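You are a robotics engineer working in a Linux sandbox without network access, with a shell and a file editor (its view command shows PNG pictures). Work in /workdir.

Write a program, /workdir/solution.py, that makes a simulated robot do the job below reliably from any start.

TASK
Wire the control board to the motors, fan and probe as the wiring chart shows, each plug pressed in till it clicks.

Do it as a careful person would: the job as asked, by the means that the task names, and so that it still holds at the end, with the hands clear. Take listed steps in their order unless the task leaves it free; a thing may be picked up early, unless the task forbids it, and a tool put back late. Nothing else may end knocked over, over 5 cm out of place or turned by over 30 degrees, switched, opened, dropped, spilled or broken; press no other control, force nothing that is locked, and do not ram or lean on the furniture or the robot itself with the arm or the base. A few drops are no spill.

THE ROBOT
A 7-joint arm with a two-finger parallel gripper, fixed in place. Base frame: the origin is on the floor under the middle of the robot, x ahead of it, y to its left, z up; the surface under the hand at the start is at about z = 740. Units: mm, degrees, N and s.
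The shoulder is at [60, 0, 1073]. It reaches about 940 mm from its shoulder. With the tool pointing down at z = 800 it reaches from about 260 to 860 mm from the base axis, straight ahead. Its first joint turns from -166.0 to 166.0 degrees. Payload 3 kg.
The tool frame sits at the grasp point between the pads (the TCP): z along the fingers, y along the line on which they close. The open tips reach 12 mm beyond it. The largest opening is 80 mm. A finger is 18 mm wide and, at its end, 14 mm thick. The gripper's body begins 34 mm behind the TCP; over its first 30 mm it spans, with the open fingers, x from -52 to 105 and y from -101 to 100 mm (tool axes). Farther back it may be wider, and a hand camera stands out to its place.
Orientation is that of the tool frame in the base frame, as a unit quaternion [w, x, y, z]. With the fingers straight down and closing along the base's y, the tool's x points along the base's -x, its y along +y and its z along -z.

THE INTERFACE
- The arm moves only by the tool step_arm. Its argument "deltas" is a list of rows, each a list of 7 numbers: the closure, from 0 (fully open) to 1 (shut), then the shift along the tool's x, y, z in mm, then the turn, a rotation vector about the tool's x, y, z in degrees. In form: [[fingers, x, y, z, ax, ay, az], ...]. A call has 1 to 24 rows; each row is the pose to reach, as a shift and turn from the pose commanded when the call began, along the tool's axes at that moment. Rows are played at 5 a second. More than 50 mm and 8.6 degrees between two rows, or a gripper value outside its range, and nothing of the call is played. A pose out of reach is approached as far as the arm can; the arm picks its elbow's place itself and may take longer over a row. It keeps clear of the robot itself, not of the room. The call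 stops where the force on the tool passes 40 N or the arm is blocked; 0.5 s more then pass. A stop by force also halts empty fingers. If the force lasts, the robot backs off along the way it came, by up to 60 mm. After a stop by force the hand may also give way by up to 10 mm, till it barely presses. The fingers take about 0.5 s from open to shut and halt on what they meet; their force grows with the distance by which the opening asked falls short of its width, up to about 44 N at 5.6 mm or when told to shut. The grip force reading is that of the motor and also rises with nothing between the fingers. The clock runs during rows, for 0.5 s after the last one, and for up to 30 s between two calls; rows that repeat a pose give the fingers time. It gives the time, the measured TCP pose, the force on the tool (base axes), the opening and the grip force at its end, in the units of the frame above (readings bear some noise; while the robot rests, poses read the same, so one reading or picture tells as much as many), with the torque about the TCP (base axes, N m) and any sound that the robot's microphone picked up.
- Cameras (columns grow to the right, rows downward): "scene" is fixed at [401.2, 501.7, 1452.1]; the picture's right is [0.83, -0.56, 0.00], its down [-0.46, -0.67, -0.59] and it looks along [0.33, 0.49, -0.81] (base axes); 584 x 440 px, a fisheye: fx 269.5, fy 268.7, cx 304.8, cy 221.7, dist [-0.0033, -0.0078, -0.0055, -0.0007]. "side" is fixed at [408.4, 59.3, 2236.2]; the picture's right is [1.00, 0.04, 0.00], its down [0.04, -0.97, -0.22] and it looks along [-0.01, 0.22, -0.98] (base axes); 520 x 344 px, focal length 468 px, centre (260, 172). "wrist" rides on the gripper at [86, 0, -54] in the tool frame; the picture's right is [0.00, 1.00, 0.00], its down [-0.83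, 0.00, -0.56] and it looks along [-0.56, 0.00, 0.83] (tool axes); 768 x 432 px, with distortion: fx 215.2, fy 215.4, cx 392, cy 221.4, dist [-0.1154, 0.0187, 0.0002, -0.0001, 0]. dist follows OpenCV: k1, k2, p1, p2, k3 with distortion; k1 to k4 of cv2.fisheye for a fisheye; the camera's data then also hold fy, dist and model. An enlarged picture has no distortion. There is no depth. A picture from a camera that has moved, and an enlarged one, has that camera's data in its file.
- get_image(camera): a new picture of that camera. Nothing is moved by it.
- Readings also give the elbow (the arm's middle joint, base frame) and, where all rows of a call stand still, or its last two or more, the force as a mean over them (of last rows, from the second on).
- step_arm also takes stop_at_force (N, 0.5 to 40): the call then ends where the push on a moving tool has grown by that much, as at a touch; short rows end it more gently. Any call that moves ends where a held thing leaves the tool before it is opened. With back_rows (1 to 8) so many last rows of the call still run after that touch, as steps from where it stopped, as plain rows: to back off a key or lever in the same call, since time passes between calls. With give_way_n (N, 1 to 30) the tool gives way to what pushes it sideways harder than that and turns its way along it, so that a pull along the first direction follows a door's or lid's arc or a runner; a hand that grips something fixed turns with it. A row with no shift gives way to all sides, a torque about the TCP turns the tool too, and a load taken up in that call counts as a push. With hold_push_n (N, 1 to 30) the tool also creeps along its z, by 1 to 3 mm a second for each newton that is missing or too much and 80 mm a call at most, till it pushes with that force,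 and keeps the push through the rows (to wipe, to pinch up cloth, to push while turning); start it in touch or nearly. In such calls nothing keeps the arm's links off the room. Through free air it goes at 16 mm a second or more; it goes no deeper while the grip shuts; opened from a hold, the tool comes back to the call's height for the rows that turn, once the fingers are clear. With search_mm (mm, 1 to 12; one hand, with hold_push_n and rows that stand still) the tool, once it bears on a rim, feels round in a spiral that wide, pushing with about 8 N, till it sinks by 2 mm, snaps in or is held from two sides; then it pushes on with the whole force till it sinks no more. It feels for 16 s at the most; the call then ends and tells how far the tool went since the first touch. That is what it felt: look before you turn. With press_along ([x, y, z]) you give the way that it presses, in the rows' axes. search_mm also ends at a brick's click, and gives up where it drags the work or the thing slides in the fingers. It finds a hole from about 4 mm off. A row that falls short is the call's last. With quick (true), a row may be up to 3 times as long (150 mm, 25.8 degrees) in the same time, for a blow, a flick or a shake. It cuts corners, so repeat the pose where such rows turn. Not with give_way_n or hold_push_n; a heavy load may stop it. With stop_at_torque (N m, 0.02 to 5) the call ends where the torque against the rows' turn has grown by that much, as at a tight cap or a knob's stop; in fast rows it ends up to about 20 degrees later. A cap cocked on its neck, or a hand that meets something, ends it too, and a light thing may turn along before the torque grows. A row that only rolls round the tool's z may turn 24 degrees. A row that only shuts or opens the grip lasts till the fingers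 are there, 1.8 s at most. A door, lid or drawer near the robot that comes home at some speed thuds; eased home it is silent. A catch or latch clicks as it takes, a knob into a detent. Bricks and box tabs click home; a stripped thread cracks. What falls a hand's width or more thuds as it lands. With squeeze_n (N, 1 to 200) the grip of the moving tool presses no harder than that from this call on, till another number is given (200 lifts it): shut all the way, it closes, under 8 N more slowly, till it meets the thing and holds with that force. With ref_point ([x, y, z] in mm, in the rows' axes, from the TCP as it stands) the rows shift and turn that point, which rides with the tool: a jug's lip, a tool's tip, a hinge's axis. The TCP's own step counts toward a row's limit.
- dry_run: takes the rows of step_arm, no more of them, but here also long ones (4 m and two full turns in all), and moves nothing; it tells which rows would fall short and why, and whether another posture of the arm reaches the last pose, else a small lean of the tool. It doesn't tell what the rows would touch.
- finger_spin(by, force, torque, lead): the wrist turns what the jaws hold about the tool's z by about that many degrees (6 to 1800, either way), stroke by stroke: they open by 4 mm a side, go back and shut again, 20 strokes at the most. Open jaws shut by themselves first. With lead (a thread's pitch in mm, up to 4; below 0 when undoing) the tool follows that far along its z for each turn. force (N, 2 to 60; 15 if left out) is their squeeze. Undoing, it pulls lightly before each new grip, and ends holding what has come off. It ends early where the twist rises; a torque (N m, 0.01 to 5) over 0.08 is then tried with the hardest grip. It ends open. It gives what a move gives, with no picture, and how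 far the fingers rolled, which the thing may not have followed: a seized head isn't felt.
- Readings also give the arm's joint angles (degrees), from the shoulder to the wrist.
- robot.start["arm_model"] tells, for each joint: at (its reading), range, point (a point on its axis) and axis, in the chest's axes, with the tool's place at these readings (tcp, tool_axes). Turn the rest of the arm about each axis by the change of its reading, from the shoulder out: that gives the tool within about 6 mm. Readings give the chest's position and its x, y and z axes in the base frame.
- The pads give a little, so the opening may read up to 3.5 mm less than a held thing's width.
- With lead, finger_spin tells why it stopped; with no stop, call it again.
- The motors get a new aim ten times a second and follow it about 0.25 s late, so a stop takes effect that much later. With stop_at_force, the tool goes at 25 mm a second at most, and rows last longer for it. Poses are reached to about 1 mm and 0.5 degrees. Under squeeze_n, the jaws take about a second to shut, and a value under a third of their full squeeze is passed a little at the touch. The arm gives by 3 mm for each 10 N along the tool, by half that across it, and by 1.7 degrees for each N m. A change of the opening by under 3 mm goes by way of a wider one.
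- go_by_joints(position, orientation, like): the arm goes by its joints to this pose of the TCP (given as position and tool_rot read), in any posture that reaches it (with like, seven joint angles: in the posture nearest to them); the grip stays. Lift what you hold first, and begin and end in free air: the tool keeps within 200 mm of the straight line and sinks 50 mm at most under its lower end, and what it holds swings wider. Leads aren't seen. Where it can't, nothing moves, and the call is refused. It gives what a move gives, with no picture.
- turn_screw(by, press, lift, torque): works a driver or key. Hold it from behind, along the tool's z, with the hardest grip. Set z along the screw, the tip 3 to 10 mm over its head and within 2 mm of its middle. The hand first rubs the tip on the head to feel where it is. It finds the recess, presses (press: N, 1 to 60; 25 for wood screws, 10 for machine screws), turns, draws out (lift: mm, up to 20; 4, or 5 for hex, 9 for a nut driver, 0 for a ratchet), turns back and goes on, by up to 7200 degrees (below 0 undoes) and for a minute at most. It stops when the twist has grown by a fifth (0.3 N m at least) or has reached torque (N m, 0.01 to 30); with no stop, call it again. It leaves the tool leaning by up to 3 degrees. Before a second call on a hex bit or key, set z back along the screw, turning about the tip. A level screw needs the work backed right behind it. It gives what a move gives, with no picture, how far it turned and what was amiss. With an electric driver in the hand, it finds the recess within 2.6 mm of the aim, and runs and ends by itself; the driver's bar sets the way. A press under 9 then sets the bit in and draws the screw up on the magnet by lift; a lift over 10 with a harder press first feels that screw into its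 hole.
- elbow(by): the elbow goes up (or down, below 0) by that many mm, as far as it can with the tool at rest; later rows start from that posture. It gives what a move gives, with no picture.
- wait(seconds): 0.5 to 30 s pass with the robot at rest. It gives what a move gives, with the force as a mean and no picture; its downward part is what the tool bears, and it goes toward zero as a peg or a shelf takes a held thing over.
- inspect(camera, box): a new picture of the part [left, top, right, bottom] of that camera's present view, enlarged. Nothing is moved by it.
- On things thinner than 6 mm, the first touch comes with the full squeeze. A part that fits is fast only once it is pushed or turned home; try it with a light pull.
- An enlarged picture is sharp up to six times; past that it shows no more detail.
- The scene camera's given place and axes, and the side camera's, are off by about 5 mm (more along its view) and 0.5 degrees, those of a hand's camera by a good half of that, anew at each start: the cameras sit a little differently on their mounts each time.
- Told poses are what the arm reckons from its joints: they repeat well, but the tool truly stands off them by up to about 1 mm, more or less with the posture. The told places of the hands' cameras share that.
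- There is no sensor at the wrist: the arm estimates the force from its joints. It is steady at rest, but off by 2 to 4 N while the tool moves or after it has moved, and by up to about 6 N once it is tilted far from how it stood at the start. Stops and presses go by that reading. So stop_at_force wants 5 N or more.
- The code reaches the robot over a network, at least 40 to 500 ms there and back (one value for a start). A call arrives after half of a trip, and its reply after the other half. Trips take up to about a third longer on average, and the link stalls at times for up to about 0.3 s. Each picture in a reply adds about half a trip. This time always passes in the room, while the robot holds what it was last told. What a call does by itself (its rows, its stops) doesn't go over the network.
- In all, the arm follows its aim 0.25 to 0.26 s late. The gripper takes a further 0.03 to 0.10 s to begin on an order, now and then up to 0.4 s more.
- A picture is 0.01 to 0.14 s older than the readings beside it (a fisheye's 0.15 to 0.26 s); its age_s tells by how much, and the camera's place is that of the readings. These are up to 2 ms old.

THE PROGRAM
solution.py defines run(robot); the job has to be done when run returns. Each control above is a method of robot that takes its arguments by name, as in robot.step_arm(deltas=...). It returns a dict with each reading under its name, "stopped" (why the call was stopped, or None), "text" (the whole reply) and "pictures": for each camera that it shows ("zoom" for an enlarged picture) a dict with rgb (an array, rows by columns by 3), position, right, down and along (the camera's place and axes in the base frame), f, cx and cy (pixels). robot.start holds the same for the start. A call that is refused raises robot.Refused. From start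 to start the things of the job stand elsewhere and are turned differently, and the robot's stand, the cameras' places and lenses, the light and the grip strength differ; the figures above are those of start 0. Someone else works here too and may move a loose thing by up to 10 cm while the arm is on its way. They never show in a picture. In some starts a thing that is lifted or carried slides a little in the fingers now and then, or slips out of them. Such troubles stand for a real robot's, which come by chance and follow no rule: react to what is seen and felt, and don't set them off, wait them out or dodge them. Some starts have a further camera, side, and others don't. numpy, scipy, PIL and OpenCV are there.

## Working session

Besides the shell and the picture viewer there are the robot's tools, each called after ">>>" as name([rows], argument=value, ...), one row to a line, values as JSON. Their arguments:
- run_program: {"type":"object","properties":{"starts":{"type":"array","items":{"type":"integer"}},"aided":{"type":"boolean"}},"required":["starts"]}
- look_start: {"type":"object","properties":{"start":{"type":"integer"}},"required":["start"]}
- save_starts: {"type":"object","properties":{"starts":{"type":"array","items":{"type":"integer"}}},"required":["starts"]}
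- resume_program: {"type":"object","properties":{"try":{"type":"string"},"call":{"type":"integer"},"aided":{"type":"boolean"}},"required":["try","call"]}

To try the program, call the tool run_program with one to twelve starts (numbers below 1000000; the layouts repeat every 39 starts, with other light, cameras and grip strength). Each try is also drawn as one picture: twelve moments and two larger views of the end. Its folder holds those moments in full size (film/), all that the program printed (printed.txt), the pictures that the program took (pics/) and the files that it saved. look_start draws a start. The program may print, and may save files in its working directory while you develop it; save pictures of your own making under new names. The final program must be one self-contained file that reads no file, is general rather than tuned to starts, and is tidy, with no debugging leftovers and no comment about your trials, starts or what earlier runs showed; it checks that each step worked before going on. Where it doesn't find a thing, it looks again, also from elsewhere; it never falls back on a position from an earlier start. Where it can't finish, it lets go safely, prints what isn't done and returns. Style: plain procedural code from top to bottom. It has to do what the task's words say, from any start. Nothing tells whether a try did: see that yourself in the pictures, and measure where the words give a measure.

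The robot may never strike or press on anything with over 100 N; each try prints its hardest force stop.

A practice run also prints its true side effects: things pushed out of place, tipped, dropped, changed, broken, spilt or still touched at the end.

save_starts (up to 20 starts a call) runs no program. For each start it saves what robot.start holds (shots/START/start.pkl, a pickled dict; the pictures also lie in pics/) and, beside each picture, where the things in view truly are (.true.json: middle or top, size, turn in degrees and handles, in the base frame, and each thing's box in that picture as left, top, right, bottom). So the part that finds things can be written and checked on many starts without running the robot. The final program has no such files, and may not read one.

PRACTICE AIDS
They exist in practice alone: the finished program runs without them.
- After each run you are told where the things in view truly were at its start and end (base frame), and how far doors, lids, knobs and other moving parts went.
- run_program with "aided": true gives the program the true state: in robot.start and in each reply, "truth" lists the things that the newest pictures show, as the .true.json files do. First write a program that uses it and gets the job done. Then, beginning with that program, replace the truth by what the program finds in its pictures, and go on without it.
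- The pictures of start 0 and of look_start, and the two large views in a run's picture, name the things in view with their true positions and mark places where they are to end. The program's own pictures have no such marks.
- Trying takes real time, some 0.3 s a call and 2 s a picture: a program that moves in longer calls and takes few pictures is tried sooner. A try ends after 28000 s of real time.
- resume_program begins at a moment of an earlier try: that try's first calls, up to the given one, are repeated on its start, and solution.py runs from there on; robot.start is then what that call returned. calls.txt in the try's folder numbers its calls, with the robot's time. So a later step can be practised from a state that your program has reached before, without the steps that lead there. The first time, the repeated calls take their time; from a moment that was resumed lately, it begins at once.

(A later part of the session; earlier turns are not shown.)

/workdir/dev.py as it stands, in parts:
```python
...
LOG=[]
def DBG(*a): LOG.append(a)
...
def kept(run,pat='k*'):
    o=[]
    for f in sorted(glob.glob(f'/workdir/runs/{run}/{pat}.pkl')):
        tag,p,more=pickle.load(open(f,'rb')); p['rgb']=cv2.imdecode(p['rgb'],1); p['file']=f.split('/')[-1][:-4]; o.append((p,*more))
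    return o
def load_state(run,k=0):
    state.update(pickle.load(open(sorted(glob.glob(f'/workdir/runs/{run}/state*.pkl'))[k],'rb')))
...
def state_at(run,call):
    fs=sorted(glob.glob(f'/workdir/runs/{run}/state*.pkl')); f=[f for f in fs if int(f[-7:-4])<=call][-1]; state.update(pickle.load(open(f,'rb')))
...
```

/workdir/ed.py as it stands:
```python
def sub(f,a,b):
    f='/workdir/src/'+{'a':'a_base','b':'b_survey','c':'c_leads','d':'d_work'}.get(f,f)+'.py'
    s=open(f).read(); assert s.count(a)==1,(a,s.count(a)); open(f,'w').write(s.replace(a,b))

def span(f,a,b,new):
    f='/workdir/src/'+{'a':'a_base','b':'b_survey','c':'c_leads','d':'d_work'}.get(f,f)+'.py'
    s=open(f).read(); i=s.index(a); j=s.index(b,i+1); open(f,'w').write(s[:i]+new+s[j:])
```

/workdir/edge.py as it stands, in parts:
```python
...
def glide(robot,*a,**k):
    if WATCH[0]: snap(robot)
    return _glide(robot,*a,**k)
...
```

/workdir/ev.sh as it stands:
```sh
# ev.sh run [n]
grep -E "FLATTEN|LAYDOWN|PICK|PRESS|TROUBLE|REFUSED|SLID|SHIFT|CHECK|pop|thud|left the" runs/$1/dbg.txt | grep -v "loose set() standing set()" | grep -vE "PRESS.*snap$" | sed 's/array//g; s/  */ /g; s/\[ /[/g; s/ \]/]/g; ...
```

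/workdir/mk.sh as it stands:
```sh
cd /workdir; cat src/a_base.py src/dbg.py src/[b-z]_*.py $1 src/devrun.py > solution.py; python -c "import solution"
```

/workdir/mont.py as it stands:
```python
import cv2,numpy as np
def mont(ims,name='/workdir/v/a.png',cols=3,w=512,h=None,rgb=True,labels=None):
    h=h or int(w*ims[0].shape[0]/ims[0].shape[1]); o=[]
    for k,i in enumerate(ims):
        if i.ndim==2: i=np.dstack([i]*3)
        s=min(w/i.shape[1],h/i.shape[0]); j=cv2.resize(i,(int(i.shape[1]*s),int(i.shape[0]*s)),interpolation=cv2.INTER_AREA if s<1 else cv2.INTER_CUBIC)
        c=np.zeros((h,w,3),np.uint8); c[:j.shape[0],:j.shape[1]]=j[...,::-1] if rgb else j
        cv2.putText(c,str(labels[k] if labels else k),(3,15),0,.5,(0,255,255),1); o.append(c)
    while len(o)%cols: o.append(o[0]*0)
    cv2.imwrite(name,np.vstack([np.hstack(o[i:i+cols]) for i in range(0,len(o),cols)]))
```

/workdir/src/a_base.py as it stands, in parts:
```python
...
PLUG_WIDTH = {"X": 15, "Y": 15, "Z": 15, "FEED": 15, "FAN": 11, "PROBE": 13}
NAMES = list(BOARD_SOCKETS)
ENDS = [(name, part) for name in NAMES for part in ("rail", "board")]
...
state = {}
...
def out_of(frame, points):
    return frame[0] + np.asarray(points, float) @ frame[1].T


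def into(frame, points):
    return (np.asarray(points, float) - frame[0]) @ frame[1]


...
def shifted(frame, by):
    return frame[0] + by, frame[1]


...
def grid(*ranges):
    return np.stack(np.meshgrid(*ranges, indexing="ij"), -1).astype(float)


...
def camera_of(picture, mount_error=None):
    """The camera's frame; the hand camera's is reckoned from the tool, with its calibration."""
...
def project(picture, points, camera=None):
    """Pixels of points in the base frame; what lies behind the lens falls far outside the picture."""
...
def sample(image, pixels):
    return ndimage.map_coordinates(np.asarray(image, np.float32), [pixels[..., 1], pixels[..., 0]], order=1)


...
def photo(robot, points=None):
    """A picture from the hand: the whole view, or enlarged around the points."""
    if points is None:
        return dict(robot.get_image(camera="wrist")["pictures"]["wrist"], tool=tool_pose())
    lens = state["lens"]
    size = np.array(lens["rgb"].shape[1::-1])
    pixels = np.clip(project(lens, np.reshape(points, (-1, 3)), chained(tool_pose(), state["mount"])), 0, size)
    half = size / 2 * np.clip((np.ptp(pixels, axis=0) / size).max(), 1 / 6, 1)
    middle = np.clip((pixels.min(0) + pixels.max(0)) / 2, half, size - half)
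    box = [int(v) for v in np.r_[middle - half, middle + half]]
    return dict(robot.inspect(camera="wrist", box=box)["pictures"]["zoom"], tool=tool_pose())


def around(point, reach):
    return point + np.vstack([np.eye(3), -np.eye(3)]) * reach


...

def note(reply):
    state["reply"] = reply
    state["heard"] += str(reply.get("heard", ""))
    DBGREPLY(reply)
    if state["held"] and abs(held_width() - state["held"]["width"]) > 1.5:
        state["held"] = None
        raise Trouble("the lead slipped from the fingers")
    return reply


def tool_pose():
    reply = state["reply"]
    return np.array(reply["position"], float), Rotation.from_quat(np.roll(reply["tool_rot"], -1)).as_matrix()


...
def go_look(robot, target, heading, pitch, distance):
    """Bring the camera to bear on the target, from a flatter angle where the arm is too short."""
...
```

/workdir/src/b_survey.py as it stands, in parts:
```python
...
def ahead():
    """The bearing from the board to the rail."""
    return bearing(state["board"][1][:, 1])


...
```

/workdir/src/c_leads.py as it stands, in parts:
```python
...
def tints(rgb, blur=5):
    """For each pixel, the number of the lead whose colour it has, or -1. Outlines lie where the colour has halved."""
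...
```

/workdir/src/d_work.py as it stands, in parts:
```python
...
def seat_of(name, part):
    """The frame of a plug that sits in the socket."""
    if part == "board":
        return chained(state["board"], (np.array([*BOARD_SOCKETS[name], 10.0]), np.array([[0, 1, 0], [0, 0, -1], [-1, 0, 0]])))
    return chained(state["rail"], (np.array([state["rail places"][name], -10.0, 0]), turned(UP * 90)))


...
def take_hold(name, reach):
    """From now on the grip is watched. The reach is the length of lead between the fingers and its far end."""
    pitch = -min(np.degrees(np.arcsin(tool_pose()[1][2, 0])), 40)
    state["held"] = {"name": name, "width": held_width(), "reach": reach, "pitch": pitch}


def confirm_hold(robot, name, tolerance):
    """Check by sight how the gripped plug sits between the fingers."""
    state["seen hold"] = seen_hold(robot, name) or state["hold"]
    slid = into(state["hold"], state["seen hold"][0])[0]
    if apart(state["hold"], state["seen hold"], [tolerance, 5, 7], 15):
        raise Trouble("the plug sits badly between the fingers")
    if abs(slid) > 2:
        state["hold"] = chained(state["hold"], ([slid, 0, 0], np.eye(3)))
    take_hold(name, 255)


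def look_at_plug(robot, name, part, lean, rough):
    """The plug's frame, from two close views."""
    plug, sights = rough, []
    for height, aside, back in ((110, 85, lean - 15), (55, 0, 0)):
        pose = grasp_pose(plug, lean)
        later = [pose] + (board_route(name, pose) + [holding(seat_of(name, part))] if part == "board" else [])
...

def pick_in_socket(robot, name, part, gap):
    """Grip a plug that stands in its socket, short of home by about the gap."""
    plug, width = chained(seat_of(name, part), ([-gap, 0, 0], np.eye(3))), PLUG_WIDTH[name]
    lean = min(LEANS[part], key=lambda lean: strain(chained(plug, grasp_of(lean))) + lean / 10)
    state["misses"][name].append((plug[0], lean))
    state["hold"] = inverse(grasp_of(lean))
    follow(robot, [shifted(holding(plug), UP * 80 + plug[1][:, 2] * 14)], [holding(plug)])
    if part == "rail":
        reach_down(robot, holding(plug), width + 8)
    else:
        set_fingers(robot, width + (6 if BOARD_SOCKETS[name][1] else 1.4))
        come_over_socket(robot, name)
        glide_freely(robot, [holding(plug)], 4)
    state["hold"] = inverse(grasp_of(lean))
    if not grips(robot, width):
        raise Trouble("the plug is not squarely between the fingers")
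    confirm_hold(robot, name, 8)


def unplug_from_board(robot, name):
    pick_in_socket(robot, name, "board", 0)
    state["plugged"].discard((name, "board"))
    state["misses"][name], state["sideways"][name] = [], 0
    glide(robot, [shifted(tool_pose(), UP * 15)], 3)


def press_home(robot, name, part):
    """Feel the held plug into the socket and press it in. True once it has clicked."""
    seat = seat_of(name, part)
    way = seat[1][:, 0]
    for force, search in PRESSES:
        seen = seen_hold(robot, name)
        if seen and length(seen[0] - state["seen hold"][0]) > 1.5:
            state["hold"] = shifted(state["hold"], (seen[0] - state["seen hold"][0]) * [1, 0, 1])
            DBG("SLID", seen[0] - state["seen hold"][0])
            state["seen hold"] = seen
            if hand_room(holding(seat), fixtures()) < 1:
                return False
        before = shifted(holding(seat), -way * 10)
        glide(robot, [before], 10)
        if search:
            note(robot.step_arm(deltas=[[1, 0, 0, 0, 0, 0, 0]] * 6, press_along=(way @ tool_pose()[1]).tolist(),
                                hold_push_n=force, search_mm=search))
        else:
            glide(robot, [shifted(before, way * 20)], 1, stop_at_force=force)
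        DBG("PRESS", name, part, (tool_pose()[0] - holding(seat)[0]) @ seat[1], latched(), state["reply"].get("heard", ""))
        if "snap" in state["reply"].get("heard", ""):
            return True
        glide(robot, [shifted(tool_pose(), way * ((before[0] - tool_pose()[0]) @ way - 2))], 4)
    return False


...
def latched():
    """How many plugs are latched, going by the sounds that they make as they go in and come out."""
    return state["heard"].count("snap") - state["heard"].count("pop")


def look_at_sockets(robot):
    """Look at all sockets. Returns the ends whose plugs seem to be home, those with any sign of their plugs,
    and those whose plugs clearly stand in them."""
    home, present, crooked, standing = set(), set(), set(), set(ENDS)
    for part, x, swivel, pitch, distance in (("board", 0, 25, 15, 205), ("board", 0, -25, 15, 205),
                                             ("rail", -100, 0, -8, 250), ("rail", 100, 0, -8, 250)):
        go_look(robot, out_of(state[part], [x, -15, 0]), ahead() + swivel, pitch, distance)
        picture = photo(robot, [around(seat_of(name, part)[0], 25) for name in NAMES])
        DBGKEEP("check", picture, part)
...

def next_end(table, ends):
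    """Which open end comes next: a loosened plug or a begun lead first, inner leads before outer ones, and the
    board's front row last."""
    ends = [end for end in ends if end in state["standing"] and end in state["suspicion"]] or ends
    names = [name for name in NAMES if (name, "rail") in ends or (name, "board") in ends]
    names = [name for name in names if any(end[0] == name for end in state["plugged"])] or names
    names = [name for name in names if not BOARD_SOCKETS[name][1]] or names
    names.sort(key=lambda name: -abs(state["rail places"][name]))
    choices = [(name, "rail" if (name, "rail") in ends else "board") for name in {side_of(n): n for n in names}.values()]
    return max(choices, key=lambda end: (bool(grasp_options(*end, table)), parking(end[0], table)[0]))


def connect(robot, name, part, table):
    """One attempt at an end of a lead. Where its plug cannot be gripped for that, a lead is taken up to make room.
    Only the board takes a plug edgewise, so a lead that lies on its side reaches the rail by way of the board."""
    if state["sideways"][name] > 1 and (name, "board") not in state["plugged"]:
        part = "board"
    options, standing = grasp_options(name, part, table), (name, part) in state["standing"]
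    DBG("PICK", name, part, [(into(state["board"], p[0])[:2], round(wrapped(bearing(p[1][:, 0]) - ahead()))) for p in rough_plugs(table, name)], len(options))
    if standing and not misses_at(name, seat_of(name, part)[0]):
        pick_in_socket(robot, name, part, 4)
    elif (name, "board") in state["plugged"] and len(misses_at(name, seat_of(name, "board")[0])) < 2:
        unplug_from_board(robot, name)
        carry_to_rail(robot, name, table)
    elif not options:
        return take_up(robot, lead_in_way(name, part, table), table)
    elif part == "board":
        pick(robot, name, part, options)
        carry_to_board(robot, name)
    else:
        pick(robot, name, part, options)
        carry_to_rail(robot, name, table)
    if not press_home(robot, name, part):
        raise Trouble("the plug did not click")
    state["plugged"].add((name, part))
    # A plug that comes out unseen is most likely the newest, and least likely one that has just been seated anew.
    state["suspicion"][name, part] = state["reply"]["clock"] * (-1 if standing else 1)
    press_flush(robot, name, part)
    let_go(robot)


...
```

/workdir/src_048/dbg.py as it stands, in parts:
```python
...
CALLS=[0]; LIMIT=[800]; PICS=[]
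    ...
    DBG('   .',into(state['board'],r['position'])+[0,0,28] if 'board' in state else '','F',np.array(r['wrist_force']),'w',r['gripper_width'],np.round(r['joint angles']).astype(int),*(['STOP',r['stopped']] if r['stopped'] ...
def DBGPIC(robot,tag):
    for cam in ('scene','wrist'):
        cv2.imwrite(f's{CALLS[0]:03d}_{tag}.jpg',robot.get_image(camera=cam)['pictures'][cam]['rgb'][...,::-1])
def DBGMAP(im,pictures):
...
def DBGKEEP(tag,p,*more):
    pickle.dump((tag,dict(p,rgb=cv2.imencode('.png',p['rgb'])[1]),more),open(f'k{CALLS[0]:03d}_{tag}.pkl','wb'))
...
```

View /workdir/v/a.png

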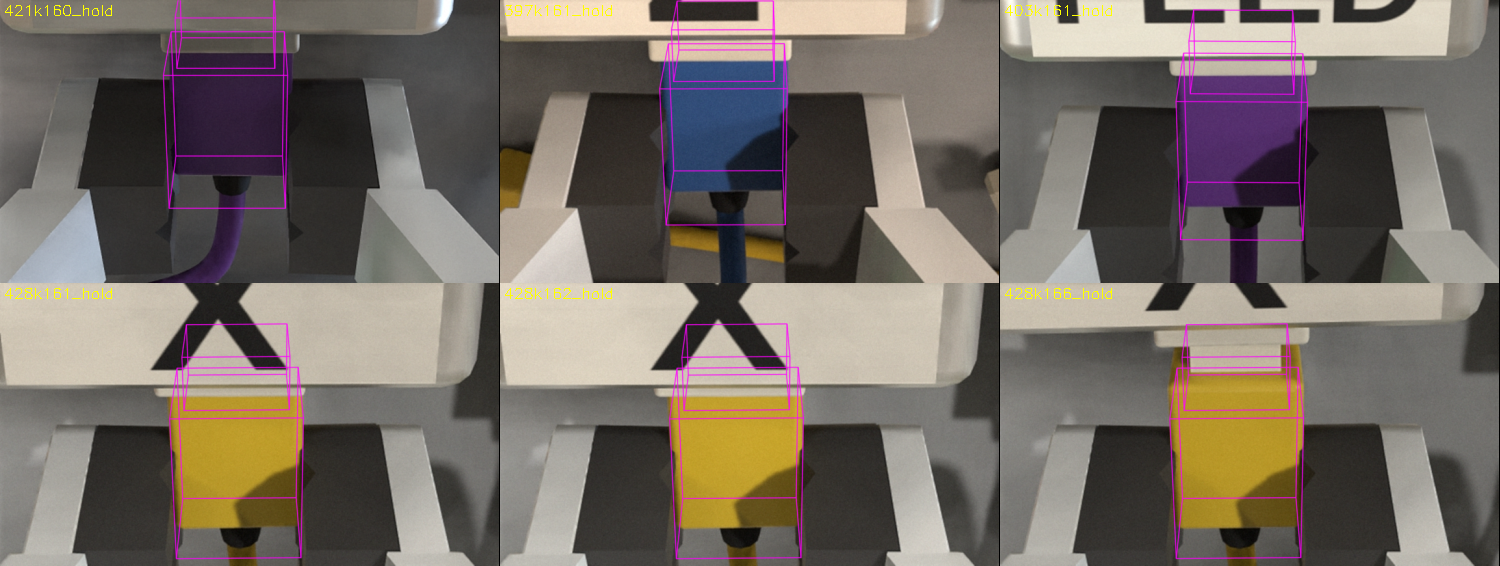

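```bash
cd /workdir && cat > t53.py <<'E'
from dev import *
ims=[];lab=[]
for run,sl in (('050_start397',slice(3,6)),('050_start403',slice(0,3)),('050_start409',slice(3,6))):
  for f in sorted(glob.glob(f'runs/{run}/e*b.jpg'))[sl]:
    ims.append(cv2.resize(cv2.imread(f),(500,290))); lab.append(f[-13:])
for f in sorted(glob.glob(f'runs/050_start403/e*a.jpg'))[:3]:
    ims.append(cv2.resize(cv2.imread(f),(500,290))); lab.append(f[-13:])
for p,_ in kept('050_start409','k49[0-2]_check'): ims.append(cv2.resize(p['rgb'][...,::-1],(500,290))); lab.append('409 end')
mont(ims,cols=3,w=500,rgb=False,labels=lab)
E
python t53.py
```

```text
(no output)
```

View /workdir/v/a.png

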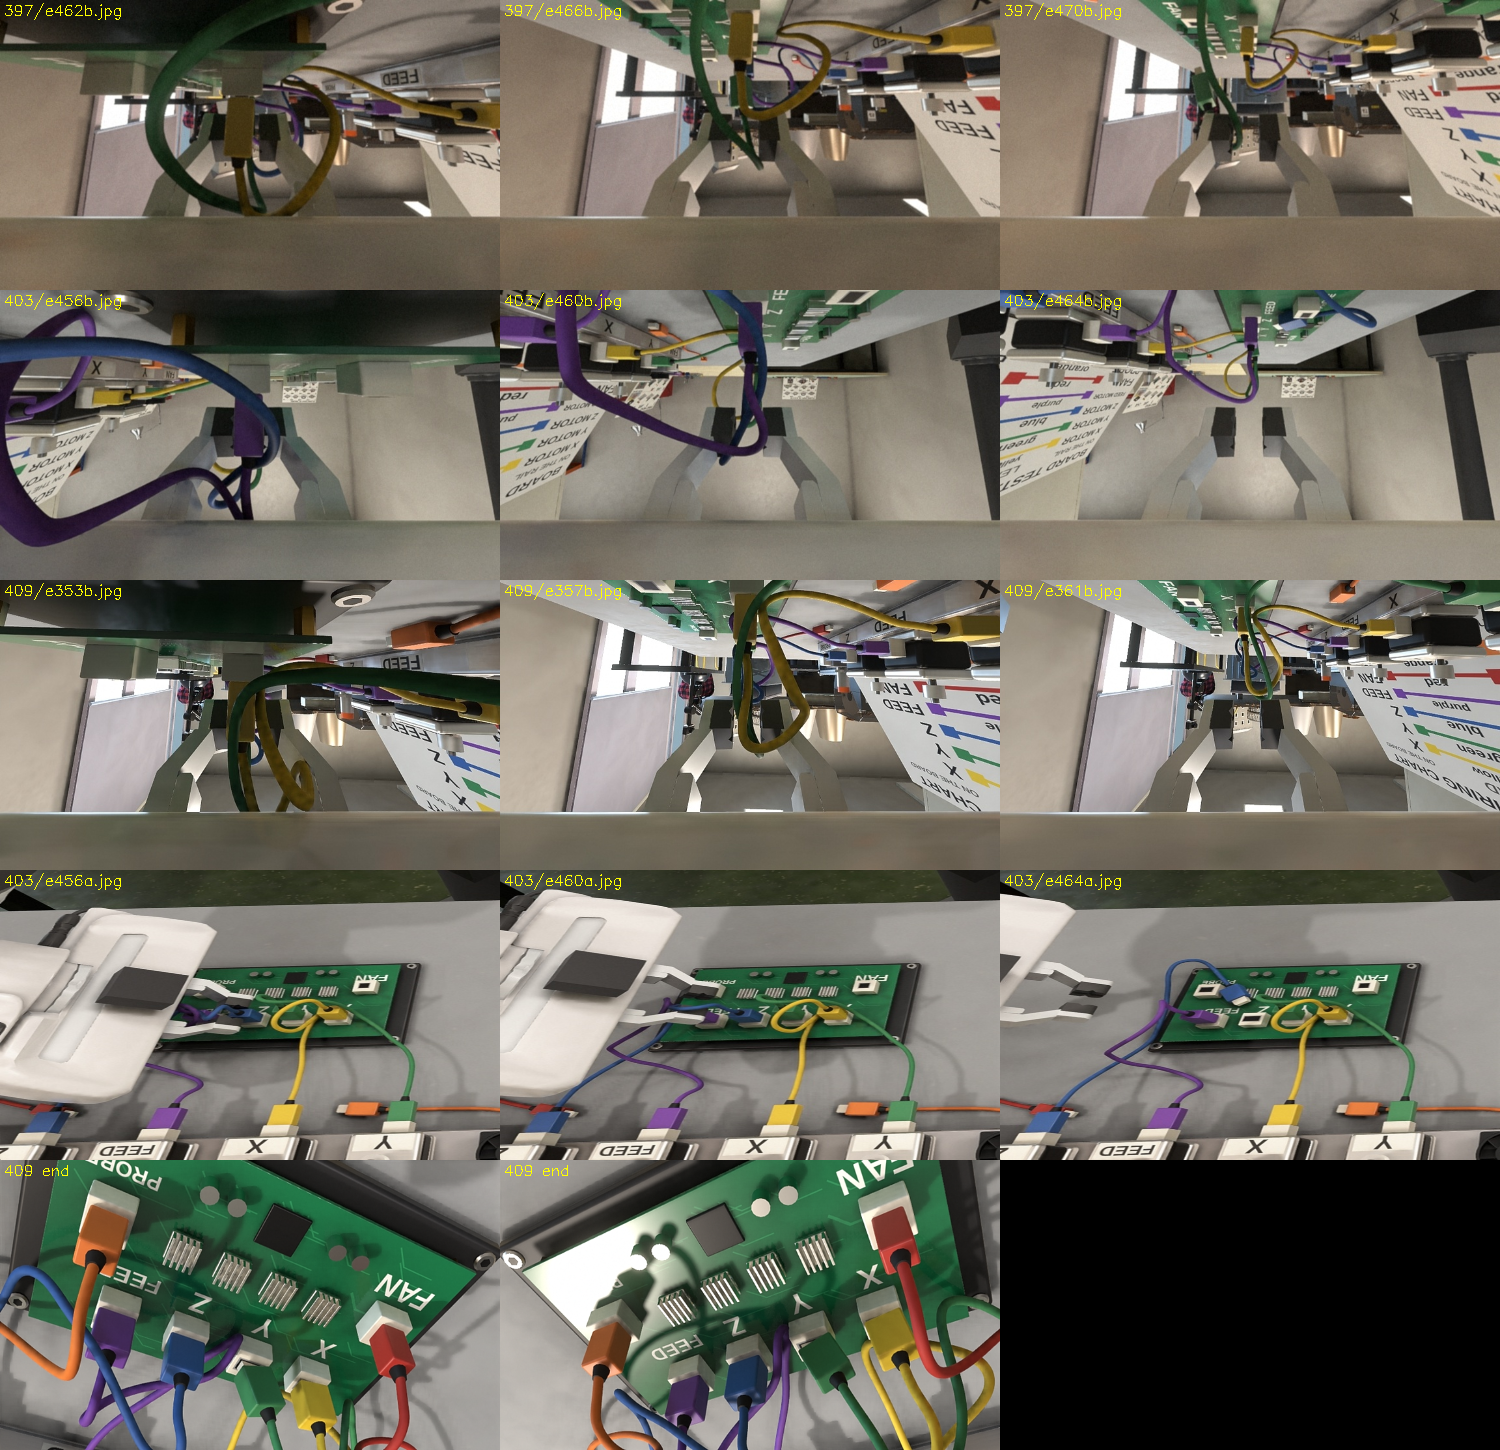

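```bash
cd /workdir && cat > e10.py <<'E'
from ed import *
sub('a','''        return dict(robot.get_image(camera="wrist")["pictures"]["wrist"], tool=tool_pose())''','''        return dict(listen(robot.get_image(camera="wrist"))["pictures"]["wrist"], tool=tool_pose())''')
sub('a','''dict(robot.inspect(camera="wrist", box=box)["pictures"]''','''dict(listen(robot.inspect(camera="wrist", box=box))["pictures"]''')
sub('a','''def note(reply):
    state["reply"] = reply
    state["heard"] += str(reply.get("heard", ""))
''','''def listen(reply):
    state["heard"] += str(reply.get("heard", ""))
    DBGLISTEN(reply)
    return reply


def note(reply):
    state["reply"] = listen(reply)
''')
sub('dbg','def DBGPIC(robot,tag):','''def DBGLISTEN(r):
    if 'zoom' in (r.get('pictures') or {}) and (CALLS[0]<4 or 'heard' in r or 'heard' in r['text']): DBG('PHOTO SOUND',list(r),r['text'][:400])
def DBGPIC(robot,tag):''')
sub('dbg',"robot.get_image(camera=cam)['pictures']","listen(robot.get_image(camera=cam))['pictures']")
span('d','def pick_in_socket','    plug, width = chained','''def draw_out(robot, name, part, gap):
    """Grip a plug that stands in its socket, short of home by about the gap, and draw it out."""
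''')
span('d','    confirm_hold(robot, name, 8)','def press_home','''    take_hold(name, 255)
    state["plugged"].discard((name, part))
    state["misses"][name], state["sideways"][name] = [], 0
    glide(robot, [shifted(tool_pose(), plug[1][:, 0] * -15)], 3)
    confirm_hold(robot, name, 8)


''')
sub('d','pick_in_socket(robot, name, part, 4)','draw_out(robot, name, part, 4)')
sub('d','unplug_from_board(robot, name)','draw_out(robot, name, "board", 0)')
E
python e10.py; cat > t56.py <<'E'
from dev import *
import dev, multiprocessing as mp
def one(run):
    R=[]
    try: load_state(run,1)
    except Exception: return R
    K=kept(run,'k*check')
    if [k[1] for k in K[:4]]!=['board','board','rail','rail']: return R
    while len(K)>=4:
        c=K[0][0]['file']; state_at(run,int(c[1:4])); dev.go_look=lambda *a:None; dev.photo=lambda *a:K.pop(0)[0]; LOG.clear()
        home,present,standing=dev.look_at_sockets(None); _,loose,_,_,crooked=LOG[-1]
        R.append((run,c,len(state['plugged']),loose,crooked,state['plugged']-present,standing-state['plugged']))
    return R
if __name__=='__main__':
    runs=[r[5:] for r in sorted(glob.glob('runs/0[345]*')) if glob.glob(r+'/k*check.pkl')]
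    R=sum(mp.Pool(4).map(one,runs),[]); print(len(R),sum(r[2] for r in R))
    for r in R:
        if any(r[3:]): print(r[0],r[1][:4],*[f'{t}:{sorted(s)}' for t,s in zip(('loose','crooked','absent','standing'),r[3:]) if s])
E
timeout 570 python t56.py | tr -d "'()"
```

```text
135 1048
041_start254 k407 loose:[FEED, board]
044_start272 k413 loose:[FAN, board, FEED, board] crooked:[FAN, board]
044_start272 k457 loose:[FAN, board] crooked:[FAN, board]
048_start409 k141 standing:[Z, rail]
048_start409 k359 loose:[Y, board] crooked:[Y, board]
048_start428 k337 loose:[Y, board] crooked:[Y, board] absent:[Y, board]
049_start409 k320 loose:[Y, board] crooked:[Y, board]
049_start409 k354 loose:[Y, rail] absent:[Y, rail]
049_start421 k293 loose:[FEED, board, Z, board] crooked:[FEED, board, Z, board] absent:[Z, board]
049_start428 k301 loose:[Z, board] crooked:[Z, board] absent:[Z, board]
050_start397 k147 standing:[Z, rail]
050_start397 k170 standing:[Z, rail]
050_start397 k476 loose:[Y, board] crooked:[Y, board]
050_start397 k501 standing:[Y, rail]
050_start403 k147 standing:[FEED, rail]
050_start403 k170 standing:[FEED, rail]
050_start403 k470 loose:[Z, board] crooked:[Z, board] absent:[Z, board]
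050_start403 k493 standing:[Z, rail]
050_start409 k147 standing:[Z, rail]
050_start409 k490 loose:[Y, board] crooked:[Y, board]
050_start421 k146 standing:[FEED, rail]
050_start421 k169 standing:[FEED, rail]
050_start421 k213 loose:[Z, board, Z, rail] crooked:[Z, board] absent:[Z, board]
050_start421 k429 loose:[FEED, rail]
050_start421 k475 loose:[FEED, rail]
050_start421 k794 loose:[X, board, Y, board] crooked:[X, board, Y, board] absent:[X, board]
050_start421 k817 standing:[X, rail, Y, rail]
050_start421 k832 standing:[X, rail, Y, rail]
050_start421 k847 standing:[X, rail, Y, rail]
050_start421 k884 standing:[Y, board, Y, rail]
050_start428 k147 standing:[X, rail]
```

```bash
cd /workdir && cat > t53.py <<'E'
from dev import *
ims=[];lab=[]
for run,pat in (('041_start254','k40[79]_check'),('044_start272','k41[35]_check'),('044_start272','k45[79]_check')):
  for p,_ in kept(run,pat): ims.append(p['rgb']); lab.append(run[-3:]+p['file'])
mont(ims,cols=3,w=560,labels=lab)
E
python t53.py; grep -E "pop|CHECK" runs/044_start272/dbg.txt | cut -c1-160
```

```text
[419 647.6] CHECK loose {('FAN', 'board'), ('FEED', 'board')} standing {('FAN', 'board'), ('FEED', 'board')}
[463 708.2] CHECK loose {('FAN', 'board')} standing {('FAN', 'board')}
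```

View /workdir/v/a.png

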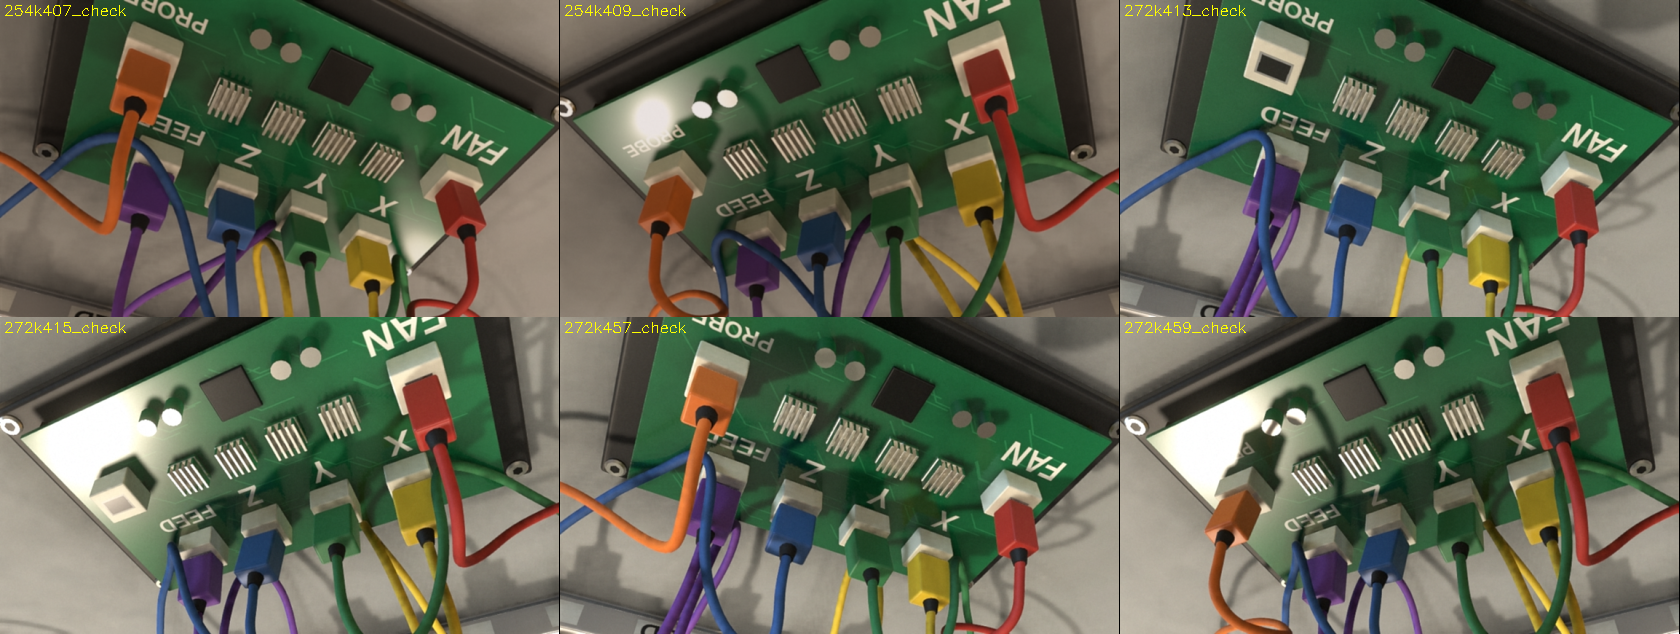

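```bash
cd /workdir && cat > fake.py <<'E'

LIMIT[0]=800
_turn=take_turn; DONE=set()
def take_turn(robot):
    _turn(robot); n=len(state["plugged"])
    if n in (3,6,8) and n not in DONE:
        DONE.add(n); c=sorted(e for e in state["plugged"] if e[1]==("rail" if n!=6 else "board")); e=c[int(state["reply"]["clock"])%len(c)]
        DBG("SHIFT fake",e); state["plugged"].discard(e); state["standing"]={e}
E
sh mk.sh fake.py
```

```text
(no output)
```

>>> run_program(starts=[428,421,397,403])

```text
start 428: the program ran to its end; ended at 792 s after 528 calls; force stops 0; side effects: none; picture: runs/051_start428/film.png
truly, at the start (base frame, mm): yellow lead middle [489.0, -216.0, 742.0]; yellow plug middle [444.0, -84.0, 745.0], turned 19.0 degrees; yellow plug middle [534.0, -346.0, 745.0], turned -161.0 degrees; green lead middle [397.0, 388.0, 742.0]; green plug middle [404.0, 527.0, 745.0], turned -2.0 degrees; green plug middle [394.0, 250.0, 745.0], turned 178.0 degrees; blue lead middle [459.0, 285.0, 742.0]; blue plug middle [528.0, 406.0, 745.0], turned -29.0 degrees; blue plug middle [394.0, 163.0, 745.0], turned 151.0 degrees; purple lead middle [513.0, -176.0, 743.0]; purple plug middle [560.0, -46.0, 745.0], turned -19.0 degrees; purple plug middle [467.0, -307.0, 745.0], turned 161.0 degrees; red lead middle [581.0, -162.0, 742.0]; red plug middle [556.0, -298.0, 745.0], turned 170.0 degrees; orange lead middle [606.0, 338.0, 742.0]; orange plug middle [584.0, 474.0, 745.0], turned 8.0 degrees
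truly, at the end (base frame, mm): yellow lead middle [570.0, 113.0, 795.0]; yellow plug middle [655.0, 116.0, 776.0], turned -90.0 degrees; yellow plug middle [541.0, 125.0, 775.0], turned 90.0 degrees; green lead middle [561.0, 141.0, 789.0]; green plug middle [539.0, 95.0, 776.0], turned 90.0 degrees; green plug middle [655.0, 188.0, 776.0], turned -90.0 degrees; blue lead middle [562.0, 20.0, 784.0]; blue plug middle [655.0, -28.0, 776.0], turned -90.0 degrees; blue plug middle [540.0, 65.0, 776.0], turned 90.0 degrees; purple lead middle [568.0, 62.0, 787.0]; purple plug middle [540.0, 36.0, 776.0], turned 90.0 degrees; purple plug middle [656.0, 44.0, 776.0], turned -90.0 degrees; red lead middle [565.0, 189.0, 783.0]; red plug middle [501.0, 138.0, 775.0], turned 90.0 degrees; red plug middle [655.0, 260.0, 776.0], turned -90.0 degrees; orange lead middle [564.0, -26.0, 781.0]
All twelve plugs clicked home.

start 421: the program ran to its end; ended at 851 s after 518 calls; force stops 0; side effects: none; picture: runs/051_start421/film.png
truly, at the start (base frame, mm): yellow lead middle [520.0, 86.0, 742.0]; yellow plug middle [398.0, 151.0, 745.0], turned 62.0 degrees; yellow plug middle [642.0, 20.0, 745.0], turned -118.0 degrees; green lead middle [142.0, 485.0, 742.0]; green plug middle [50.0, 589.0, 745.0], turned 43.0 degrees; green plug middle [238.0, 385.0, 745.0], turned -137.0 degrees; blue lead middle [193.0, 549.0, 742.0]; blue plug middle [132.0, 673.0, 745.0], turned 27.0 degrees; blue plug middle [259.0, 427.0, 745.0], turned -153.0 degrees; purple lead middle [577.0, 119.0, 742.0]; purple plug middle [450.0, 174.0, 745.0], turned 67.0 degrees; purple plug middle [705.0, 65.0, 745.0], turned -113.0 degrees; red lead middle [658.0,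 195.0, 742.0]; red plug middle [546.0, 277.0, 745.0], turned 53.0 degrees; orange lead middle [348.0, 524.0, 742.0]; orange plug middle [260.0, 631.0, 745.0], turned 38.0 degrees
truly, at the end (base frame, mm): yellow lead middle [435.0, 373.0, 793.0]; yellow plug middle [400.0, 365.0, 775.0], turned 135.0 degrees; yellow plug middle [487.0, 439.0, 776.0], turned -45.0 degrees; green lead middle [404.0, 391.0, 788.0]; green plug middle [420.0, 343.0, 775.0], turned 135.0 degrees; green plug middle [437.0, 490.0, 776.0], turned -45.0 degrees; blue lead middle [488.0, 307.0, 787.0]; blue plug middle [442.0, 321.0, 775.0], turned 135.0 degrees; blue plug middle [589.0, 337.0, 776.0], turned -45.0 degrees; purple lead middle [469.0, 335.0, 790.0]; purple plug middle [538.0, 388.0, 776.0], turned -45.0 degrees; purple plug middle [464.0, 301.0, 775.0], turned 135.0 degrees; red lead middle [373.0, 426.0, 780.0]; red plug middle [363.0, 346.0, 774.0], turned 135.0 degrees; red plug middle [386.0, 541.0, 776.0], turned -45.0 degrees; orange lead middle [524.0, 273.0, 780.0]
All twelve plugs clicked home.

start 397: the program ran to its end; ended at 879 s after 520 calls; force stops 0; side effects: none; picture: runs/051_start397/film.png
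truly, at the start (base frame, mm): yellow lead middle [590.0, 137.0, 742.0]; yellow plug middle [528.0, 261.0, 745.0], turned 27.0 degrees; yellow plug middle [651.0, 13.0, 747.0], turned -155.0 degrees; green lead middle [153.0, 394.0, 742.0]; green plug middle [54.0, 492.0, 745.0], turned 46.0 degrees; green plug middle [254.0, 300.0, 745.0], turned -134.0 degrees; blue lead middle [219.0, 502.0, 742.0]; blue plug middle [128.0, 607.0, 745.0], turned 42.0 degrees; blue plug middle [310.0, 398.0, 745.0], turned -140.0 degrees; purple lead middle [636.0, 6.0, 742.0]; purple plug middle [509.0, 59.0, 745.0], turned 68.0 degrees; purple plug middle [765.0, -46.0, 745.0], turned -112.0 degrees; red lead middle [732.0, 151.0, 742.0]; red plug middle [602.0, 198.0, 745.0], turned 70.0 degrees; red plug middle [862.0, 102.0, 745.0], turned -110.0 degrees; orange lead middle [257.0, 353.0, 742.0]
truly, at the end (base frame, mm): yellow lead middle [434.0, 303.0, 794.0]; yellow plug middle [400.0, 294.0, 775.0], turned 135.0 degrees; yellow plug middle [488.0, 369.0, 776.0], turned -45.0 degrees; green lead middle [392.0, 327.0, 780.0]; green plug middle [437.0, 419.0, 776.0], turned -45.0 degrees; green plug middle [421.0, 272.0, 775.0], turned 136.0 degrees; blue lead middle [493.0, 232.0, 787.0]; blue plug middle [589.0, 267.0, 776.0], turned -45.0 degrees; blue plug middle [442.0, 250.0, 776.0], turned 135.0 degrees; purple lead middle [466.0, 269.0, 785.0]; purple plug middle [539.0, 318.0, 776.0], turned -45.0 degrees; purple plug middle [464.0, 230.0, 774.0], turned 135.0 degrees; red lead middle [371.0, 355.0, 781.0]; red plug middle [363.0, 275.0, 775.0], turned 135.0 degrees; red plug middle [386.0, 471.0, 776.0], turned -45.0 degrees; orange lead middle [524.0,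 203.0, 780.0]
All twelve plugs clicked home.

start 403: the program ran to its end; ended at 864 s after 526 calls; force stops 0; side effects: none; picture: runs/051_start403/film.png
truly, at the start (base frame, mm): yellow lead middle [636.0, 86.0, 743.0]; yellow plug middle [510.0, 144.0, 745.0], turned 69.0 degrees; yellow plug middle [760.0, 25.0, 745.0], turned -116.0 degrees; green lead middle [152.0, 478.0, 742.0]; green plug middle [66.0, 587.0, 745.0], turned 39.0 degrees; green plug middle [242.0, 373.0, 745.0], turned -141.0 degrees; blue lead middle [202.0, 450.0, 742.0]; blue plug middle [125.0, 565.0, 745.0], turned 35.0 degrees; blue plug middle [284.0, 338.0, 745.0], turned -145.0 degrees; purple lead middle [583.0, 95.0, 742.0]; purple plug middle [486.0, 194.0, 745.0], turned 49.0 degrees; purple plug middle [679.0, -5.0, 745.0], turned -135.0 degrees; red lead middle [659.0, 189.0, 742.0]; red plug middle [590.0, 309.0, 745.0], turned 29.0 degrees; red plug middle [725.0, 67.0, 745.0], turned -151.0 degrees; orange lead middle [364.0, 560.0, 742.0]
truly, at the end (base frame, mm): yellow lead middle [421.0, 376.0, 778.0]; yellow plug middle [400.0, 365.0, 775.0], turned 135.0 degrees; yellow plug middle [488.0, 439.0, 776.0], turned -45.0 degrees; green lead middle [408.0, 394.0, 788.0]; green plug middle [420.0, 342.0, 775.0], turned 135.0 degrees; green plug middle [437.0, 490.0, 776.0], turned -45.0 degrees; blue lead middle [491.0, 301.0, 790.0]; blue plug middle [441.0, 321.0, 776.0], turned 135.0 degrees; blue plug middle [589.0, 338.0, 776.0], turned -45.0 degrees; purple lead middle [485.0, 315.0, 781.0]; purple plug middle [538.0, 389.0, 776.0], turned -45.0 degrees; purple plug middle [464.0, 301.0, 775.0], turned 135.0 degrees;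 red lead middle [372.0, 425.0, 780.0]; red plug middle [363.0, 346.0, 775.0], turned 135.0 degrees; red plug middle [386.0, 541.0, 776.0], turned -45.0 degrees; orange lead middle [524.0, 272.0, 780.0]
All twelve plugs clicked home.
```

```bash
cd /workdir; grep -h "PHOTO" runs/051*/dbg.txt | cut -c1-420 | sort -u | tail -4; for s in 428 421 397 403; do echo == $s; sh ev.sh 051_start$s 300 100 | grep -vE "width|STOP stopped in row 13|PICK (FAN|PROBE)|PICK.*\] [1-9]$|CHECK loose set" | sed 's/ F \[.*EXTRA//' | head -32 | tr '\n' ';'; done
```

```text
[2 2.1] PHOTO SOUND ['stopped', 'text', '3.24 times; it has an f, cx and cy of its own', 'pictures'] 3.24 times; it has an f, cx and cy of its own
[2 2.2] PHOTO SOUND ['stopped', 'text', '3.22 times; it has an f, cx and cy of its own', 'pictures'] 3.22 times; it has an f, cx and cy of its own
[2 2.5] PHOTO SOUND ['stopped', 'text', '3.20 times; it has an f, cx and cy of its own', 'pictures'] 3.20 times; it has an f, cx and cy of its own
[2 3.3] PHOTO SOUND ['stopped', 'text', '3.24 times; it has an f, cx and cy of its own', 'pictures'] 3.24 times; it has an f, cx and cy of its own
== 428
[111 164] SHIFT fake 'FEED' 'rail';[119 176] CHECK kept 2 3 {'FEED' 'rail'};[122 179] PICK FEED rail [] 0;[127 191]  [36 87 46] {'heard': 'pop'};[129 191] SLID [1 0 -1];[148 223] CHECK kept 3 3 ;[251 384] SHIFT fake 'FEED' 'board';[259 394] CHECK kept 5 6 {'FEED' 'board'};[262 396] PICK FEED board [] 0;[272 413]  [44 -10 63] {'heard': 'pop'};[294 445] CHECK kept 6 6 ;[360 539] SHIFT fake 'Z' 'rail';[368 549] CHECK kept 7 8 {'Z' 'rail'};[371 552] PICK Z rail [] 0;[376 564]  [108 87 46] {'heard': 'pop'};[378 564] SLID [1 0 -1];[397 596] CHECK kept 8 8 ;[528 791] CHECK kept 12 12 ;== 421
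[109 182] SHIFT fake 'FEED' 'rail';[117 196] CHECK kept 2 3 {'FEED' 'rail'};[120 199] PICK FEED rail [] 0;[125 212]  [35 87 46] {'heard': 'pop'};[127 212] SLID [2 -0 -0];[145 243] CHECK kept 3 3 ;[241 401] SHIFT fake 'Z' 'board';[249 412] CHECK kept 5 6 {'Z' 'board'};[252 415] PICK Z board [] 0;[263 435]  [15 -10 63] {'heard': 'pop'};[285 470] CHECK kept 6 6 ;[349 573] SHIFT fake 'X' 'rail';[357 585] CHECK kept 7 8 {'X' 'rail'};[360 589] PICK X rail [] 0;[365 601]  [-35 87 45] {'heard': 'pop'};[385 632] CHECK kept 8 8 ;[518 850] CHECK kept 12 12 ;== 397
[110 193] SHIFT fake 'Z' 'rail';[118 206] CHECK kept 2 3 {'Z' 'rail'};[126 223]  [107 88 45] {'heard': 'pop'};[128 223] SLID [1 0 -1];[146 255] CHECK kept 3 3 ;[242 416] SHIFT fake 'Z' 'board';[250 427] CHECK kept 5 6 {'Z' 'board'};[253 429] PICK Z board [] 0;[264 450]  [15 -10 63] {'heard': 'pop'};[286 485] CHECK kept 6 6 ;[352 596] SHIFT fake 'FEED' 'rail';[360 607] CHECK kept 7 8 {'FEED' 'rail'};[363 609] PICK FEED rail [] 0;[368 622]  [36 88 45] {'heard': 'pop'};[370 622] SLID [1 0 -1];[388 653] CHECK kept 8 8 ;[520 878] CHECK kept 12 12 ;== 403
[73 125] PRESS X board [0 1 0] 1 ;[115 194] SHIFT fake 'FEED' 'rail';[123 208] CHECK kept 2 3 {'FEED' 'rail'};[131 225]  [36 86 46] {'heard': 'pop'};[133 225] SLID [1 0 -1];[152 259] CHECK kept 3 3 ;[248 416] SHIFT fake 'Z' 'board';[256 427] CHECK kept 5 6 {'Z' 'board'};[259 430] PICK Z board [] 0;[270 449]  [14 -10 63] {'heard': 'pop'};[292 484] CHECK kept 6 6 ;[357 590] SHIFT fake 'Y' 'rail';[365 601] CHECK kept 7 8 {'Y' 'rail'};[368 603] PICK Y rail [] 0;[373 616]  [-107 87 46] {'heard': 'pop'};[375 616] SLID [1 0 -1];[393 646] CHECK kept 8 8 ;[526 863] CHECK kept 12 12 ;
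```

```bash
cd /workdir && cat > t57.py <<'E'
from dev import *
import dev, multiprocessing as mp
def one(run):
    R=[]
    try: load_state(run,1)
    except Exception: return R
    K=kept(run,'k*check')
    if [k[1] for k in K[:4]]!=['board','board','rail','rail']: return R
    for i in range(0,len(K)-1,2):
        c=K[i][0]['file']; part=K[i][1]; state_at(run,int(c[1:4])); T=[(p,tints(p['rgb'])) for p,_ in K[i:i+2]]
        for n in NAMES:
            if (n,part) not in state['plugged']: continue
            s=seat_of(n,part); o=[]
            for p,t in T:
                face=5*np.sign(into(s,camera_of(p)[0])[2])
                o.append(sample(t>=0,project(p,out_of(s,grid((7.4,8,8.6),range(-4,5),[face])))).mean())
            R.append((run,c[:4],n,part,np.array(o)))
    return R
if __name__=='__main__':
    runs=[r[5:] for r in sorted(glob.glob('runs/0[345]*')) if glob.glob(r+'/k*check.pkl')]
    R=sum(mp.Pool(4).map(one,runs),[]); print(len(R),len({r[0] for r in R}))
    for r in R:
        if r[4].max()<0.8: print(*r)
E
timeout 570 python t57.py
```

```text
1220 46
040_start233 k465 Z board [0.73 0.36]
040_start283 k411 Y board [0.32 0.72]
040_start283 k411 Z board [0.48 0.77]
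040_start283 k411 FEED board [0.25 0.62]
040_start283 k411 FAN board [0.25 0.59]
041_start242 k434 Z board [0.33 0.37]
041_start242 k434 FEED board [0.64 0.62]
041_start254 k407 FEED board [0.65 0.57]
043_start254 k219 Z rail [0.55 0.8 ]
043_start254 k254 Z rail [0.64 0.64]
044_start272 k413 Z board [0.63 0.68]
044_start272 k413 FEED board [0.31 0.22]
044_start272 k413 FAN board [0.   0.03]
044_start272 k457 FEED board [0.25 0.61]
044_start272 k457 FAN board [0.  0.3]
048_start409 k359 Y board [0. 0.]
048_start428 k337 Y board [0. 0.]
049_start409 k320 Y board [0. 0.]
049_start409 k358 Y rail [0. 0.]
049_start421 k293 Z board [0. 0.]
049_start421 k293 FEED board [0. 0.]
049_start421 k534 Z rail [0.56 0.3 ]
049_start421 k566 Z rail [0.57 0.29]
049_start421 k740 Z rail [0.52 0.4 ]
049_start428 k301 Z board [0. 0.]
050_start397 k476 Y board [0. 0.]
050_start403 k470 Z board [0. 0.]
050_start403 k756 FEED board [0.55 0.75]
050_start409 k490 Y board [0.04 0.01]
050_start421 k213 Z board [0. 0.]
050_start421 k217 Z rail [0. 0.]
050_start421 k433 FEED rail [0. 0.]
050_start421 k479 FEED rail [0. 0.]
050_start421 k794 X board [0.  0.6]
050_start421 k794 Y board [0. 0.]
```

```bash
cd /workdir && cat > e10.py <<'E'
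from ed import *
span('d','def look_at_sockets','def next_end','''def plug_signs(picture, tint, name, part):
    """How much of a seated plug's place shows its colour, and how much of the strip at the socket's mouth and of the
    barer front corner shows any lead's. Glare tells nothing against a plug."""
    seat = seat_of(name, part)
    face = 5 * np.sign(into(seat, camera_of(picture)[0])[2])

    def share(mask, along, across):
        return sample(mask, project(picture, out_of(seat, grid(along, across, [face])))).mean()

    body = share(tint == NAMES.index(name), range(-9, 2), range(-4, 5))
    if share((tint < 0) & (picture["rgb"].max(2) > 245), range(-9, 2), range(-4, 5)) > 0.6:
        return max(body, 0.3), 1, 1
    corners = [share(tint >= 0, (5, 6, 7), side * np.linspace(1.5, PLUG_WIDTH[name] / 2 - 2, 4)) for side in (-1, 1)]
    return body, share(tint >= 0, (7.4, 8, 8.6), range(-4, 5)), min(corners) if part == "board" else 1


def look_at_sockets(robot):
    """The ends whose plugs show in their sockets in one view, those that show in both, and those that seem home."""
    signs = {end: [] for end in ENDS}
    for part, x, swivel, pitch, distance in (("board", 0, 25, 15, 205), ("board", 0, -25, 15, 205),
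                                             ("rail", -100, 0, -8, 250), ("rail", 100, 0, -8, 250)):
        go_look(robot, out_of(state[part], [x, -15, 0]), ahead() + swivel, pitch, distance)
        picture = photo(robot, [around(seat_of(name, part)[0], 25) for name in NAMES])
        DBGKEEP("check", picture, part)
        tint = tints(picture["rgb"])
        for name in NAMES:
            signs[name, part].append(plug_signs(picture, tint, name, part))
    body, mouth, corner = np.array(list(signs.values())).T
    present = body.max(0) > 0.25
    verdicts = present, body.min(0) > 0.45, present & (mouth.max(0) > 0.2) & (corner.min(0) > 0.6)
    return [{end for end, holds in zip(ENDS, verdict) if holds} for verdict in verdicts]


def check_sockets(robot):
    """Forget the plugs that do not seem home; where more were heard to come out, also those under most suspicion.
    A pull that took a plug from the board may have loosened the lead's other plug too, so that is seated anew."""
    present, standing, home = look_at_sockets(robot)
    DBG("CHECK loose", state["plugged"] - home, "absent", state["plugged"] - present)
    if latched() >= len(state["plugged"]):
        home |= {end for end in state["plugged"] & present if state["suspicion"][end] < 0}
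    kept = (state["plugged"] & home) - {(name, "rail") for name, _ in state["plugged"] - home}
    state["plugged"] = set(sorted(kept, key=state["suspicion"].get)[:latched()])
    state["standing"] = standing - state["plugged"]
    DBG("CHECK kept", len(state["plugged"]), latched(), state["standing"] or "")


''')
E
python e10.py; sed -i 's/home,present,standing=dev.look_at_sockets(None); _,loose,_,_,crooked=LOG\[-1\]/present,standing,home=dev.look_at_sockets(None); loose,crooked=state["plugged"]-home,""/' t56.py; timeout 570 python t56.py | tr -d "'()" | grep loose
```

```text
044_start272 k413 loose:[FAN, board]
044_start272 k457 loose:[FAN, board]
048_start409 k359 loose:[Y, board]
048_start428 k337 loose:[Y, board] absent:[Y, board]
049_start409 k320 loose:[Y, board]
049_start409 k354 loose:[Y, rail] absent:[Y, rail]
049_start421 k293 loose:[FEED, board, Z, board] absent:[Z, board]
049_start428 k301 loose:[Z, board] absent:[Z, board]
050_start397 k476 loose:[Y, board]
050_start403 k470 loose:[Z, board] absent:[Z, board]
050_start409 k490 loose:[Y, board]
050_start421 k213 loose:[Z, board, Z, rail] absent:[Z, board]
050_start421 k429 loose:[FEED, rail]
050_start421 k475 loose:[FEED, rail]
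050_start421 k794 loose:[X, board, Y, board] absent:[X, board]
```

```bash
cd /workdir && cat > fake.py <<'E'

LIMIT[0]=900
_look=look_at_sockets; DONE=[]
def look_at_sockets(robot):
    present,standing,home=_look(robot)
    if len(state["plugged"])==12 and len(DONE)<2:
        name=NAMES[(int(robot.start["position"][0]*10)+3*len(DONE))%6]; DONE.append(name); DBG("SHIFT fake",name); home.discard((name,"board"))
    return present,standing,home
E
sh mk.sh fake.py
```

```text
(no output)
```

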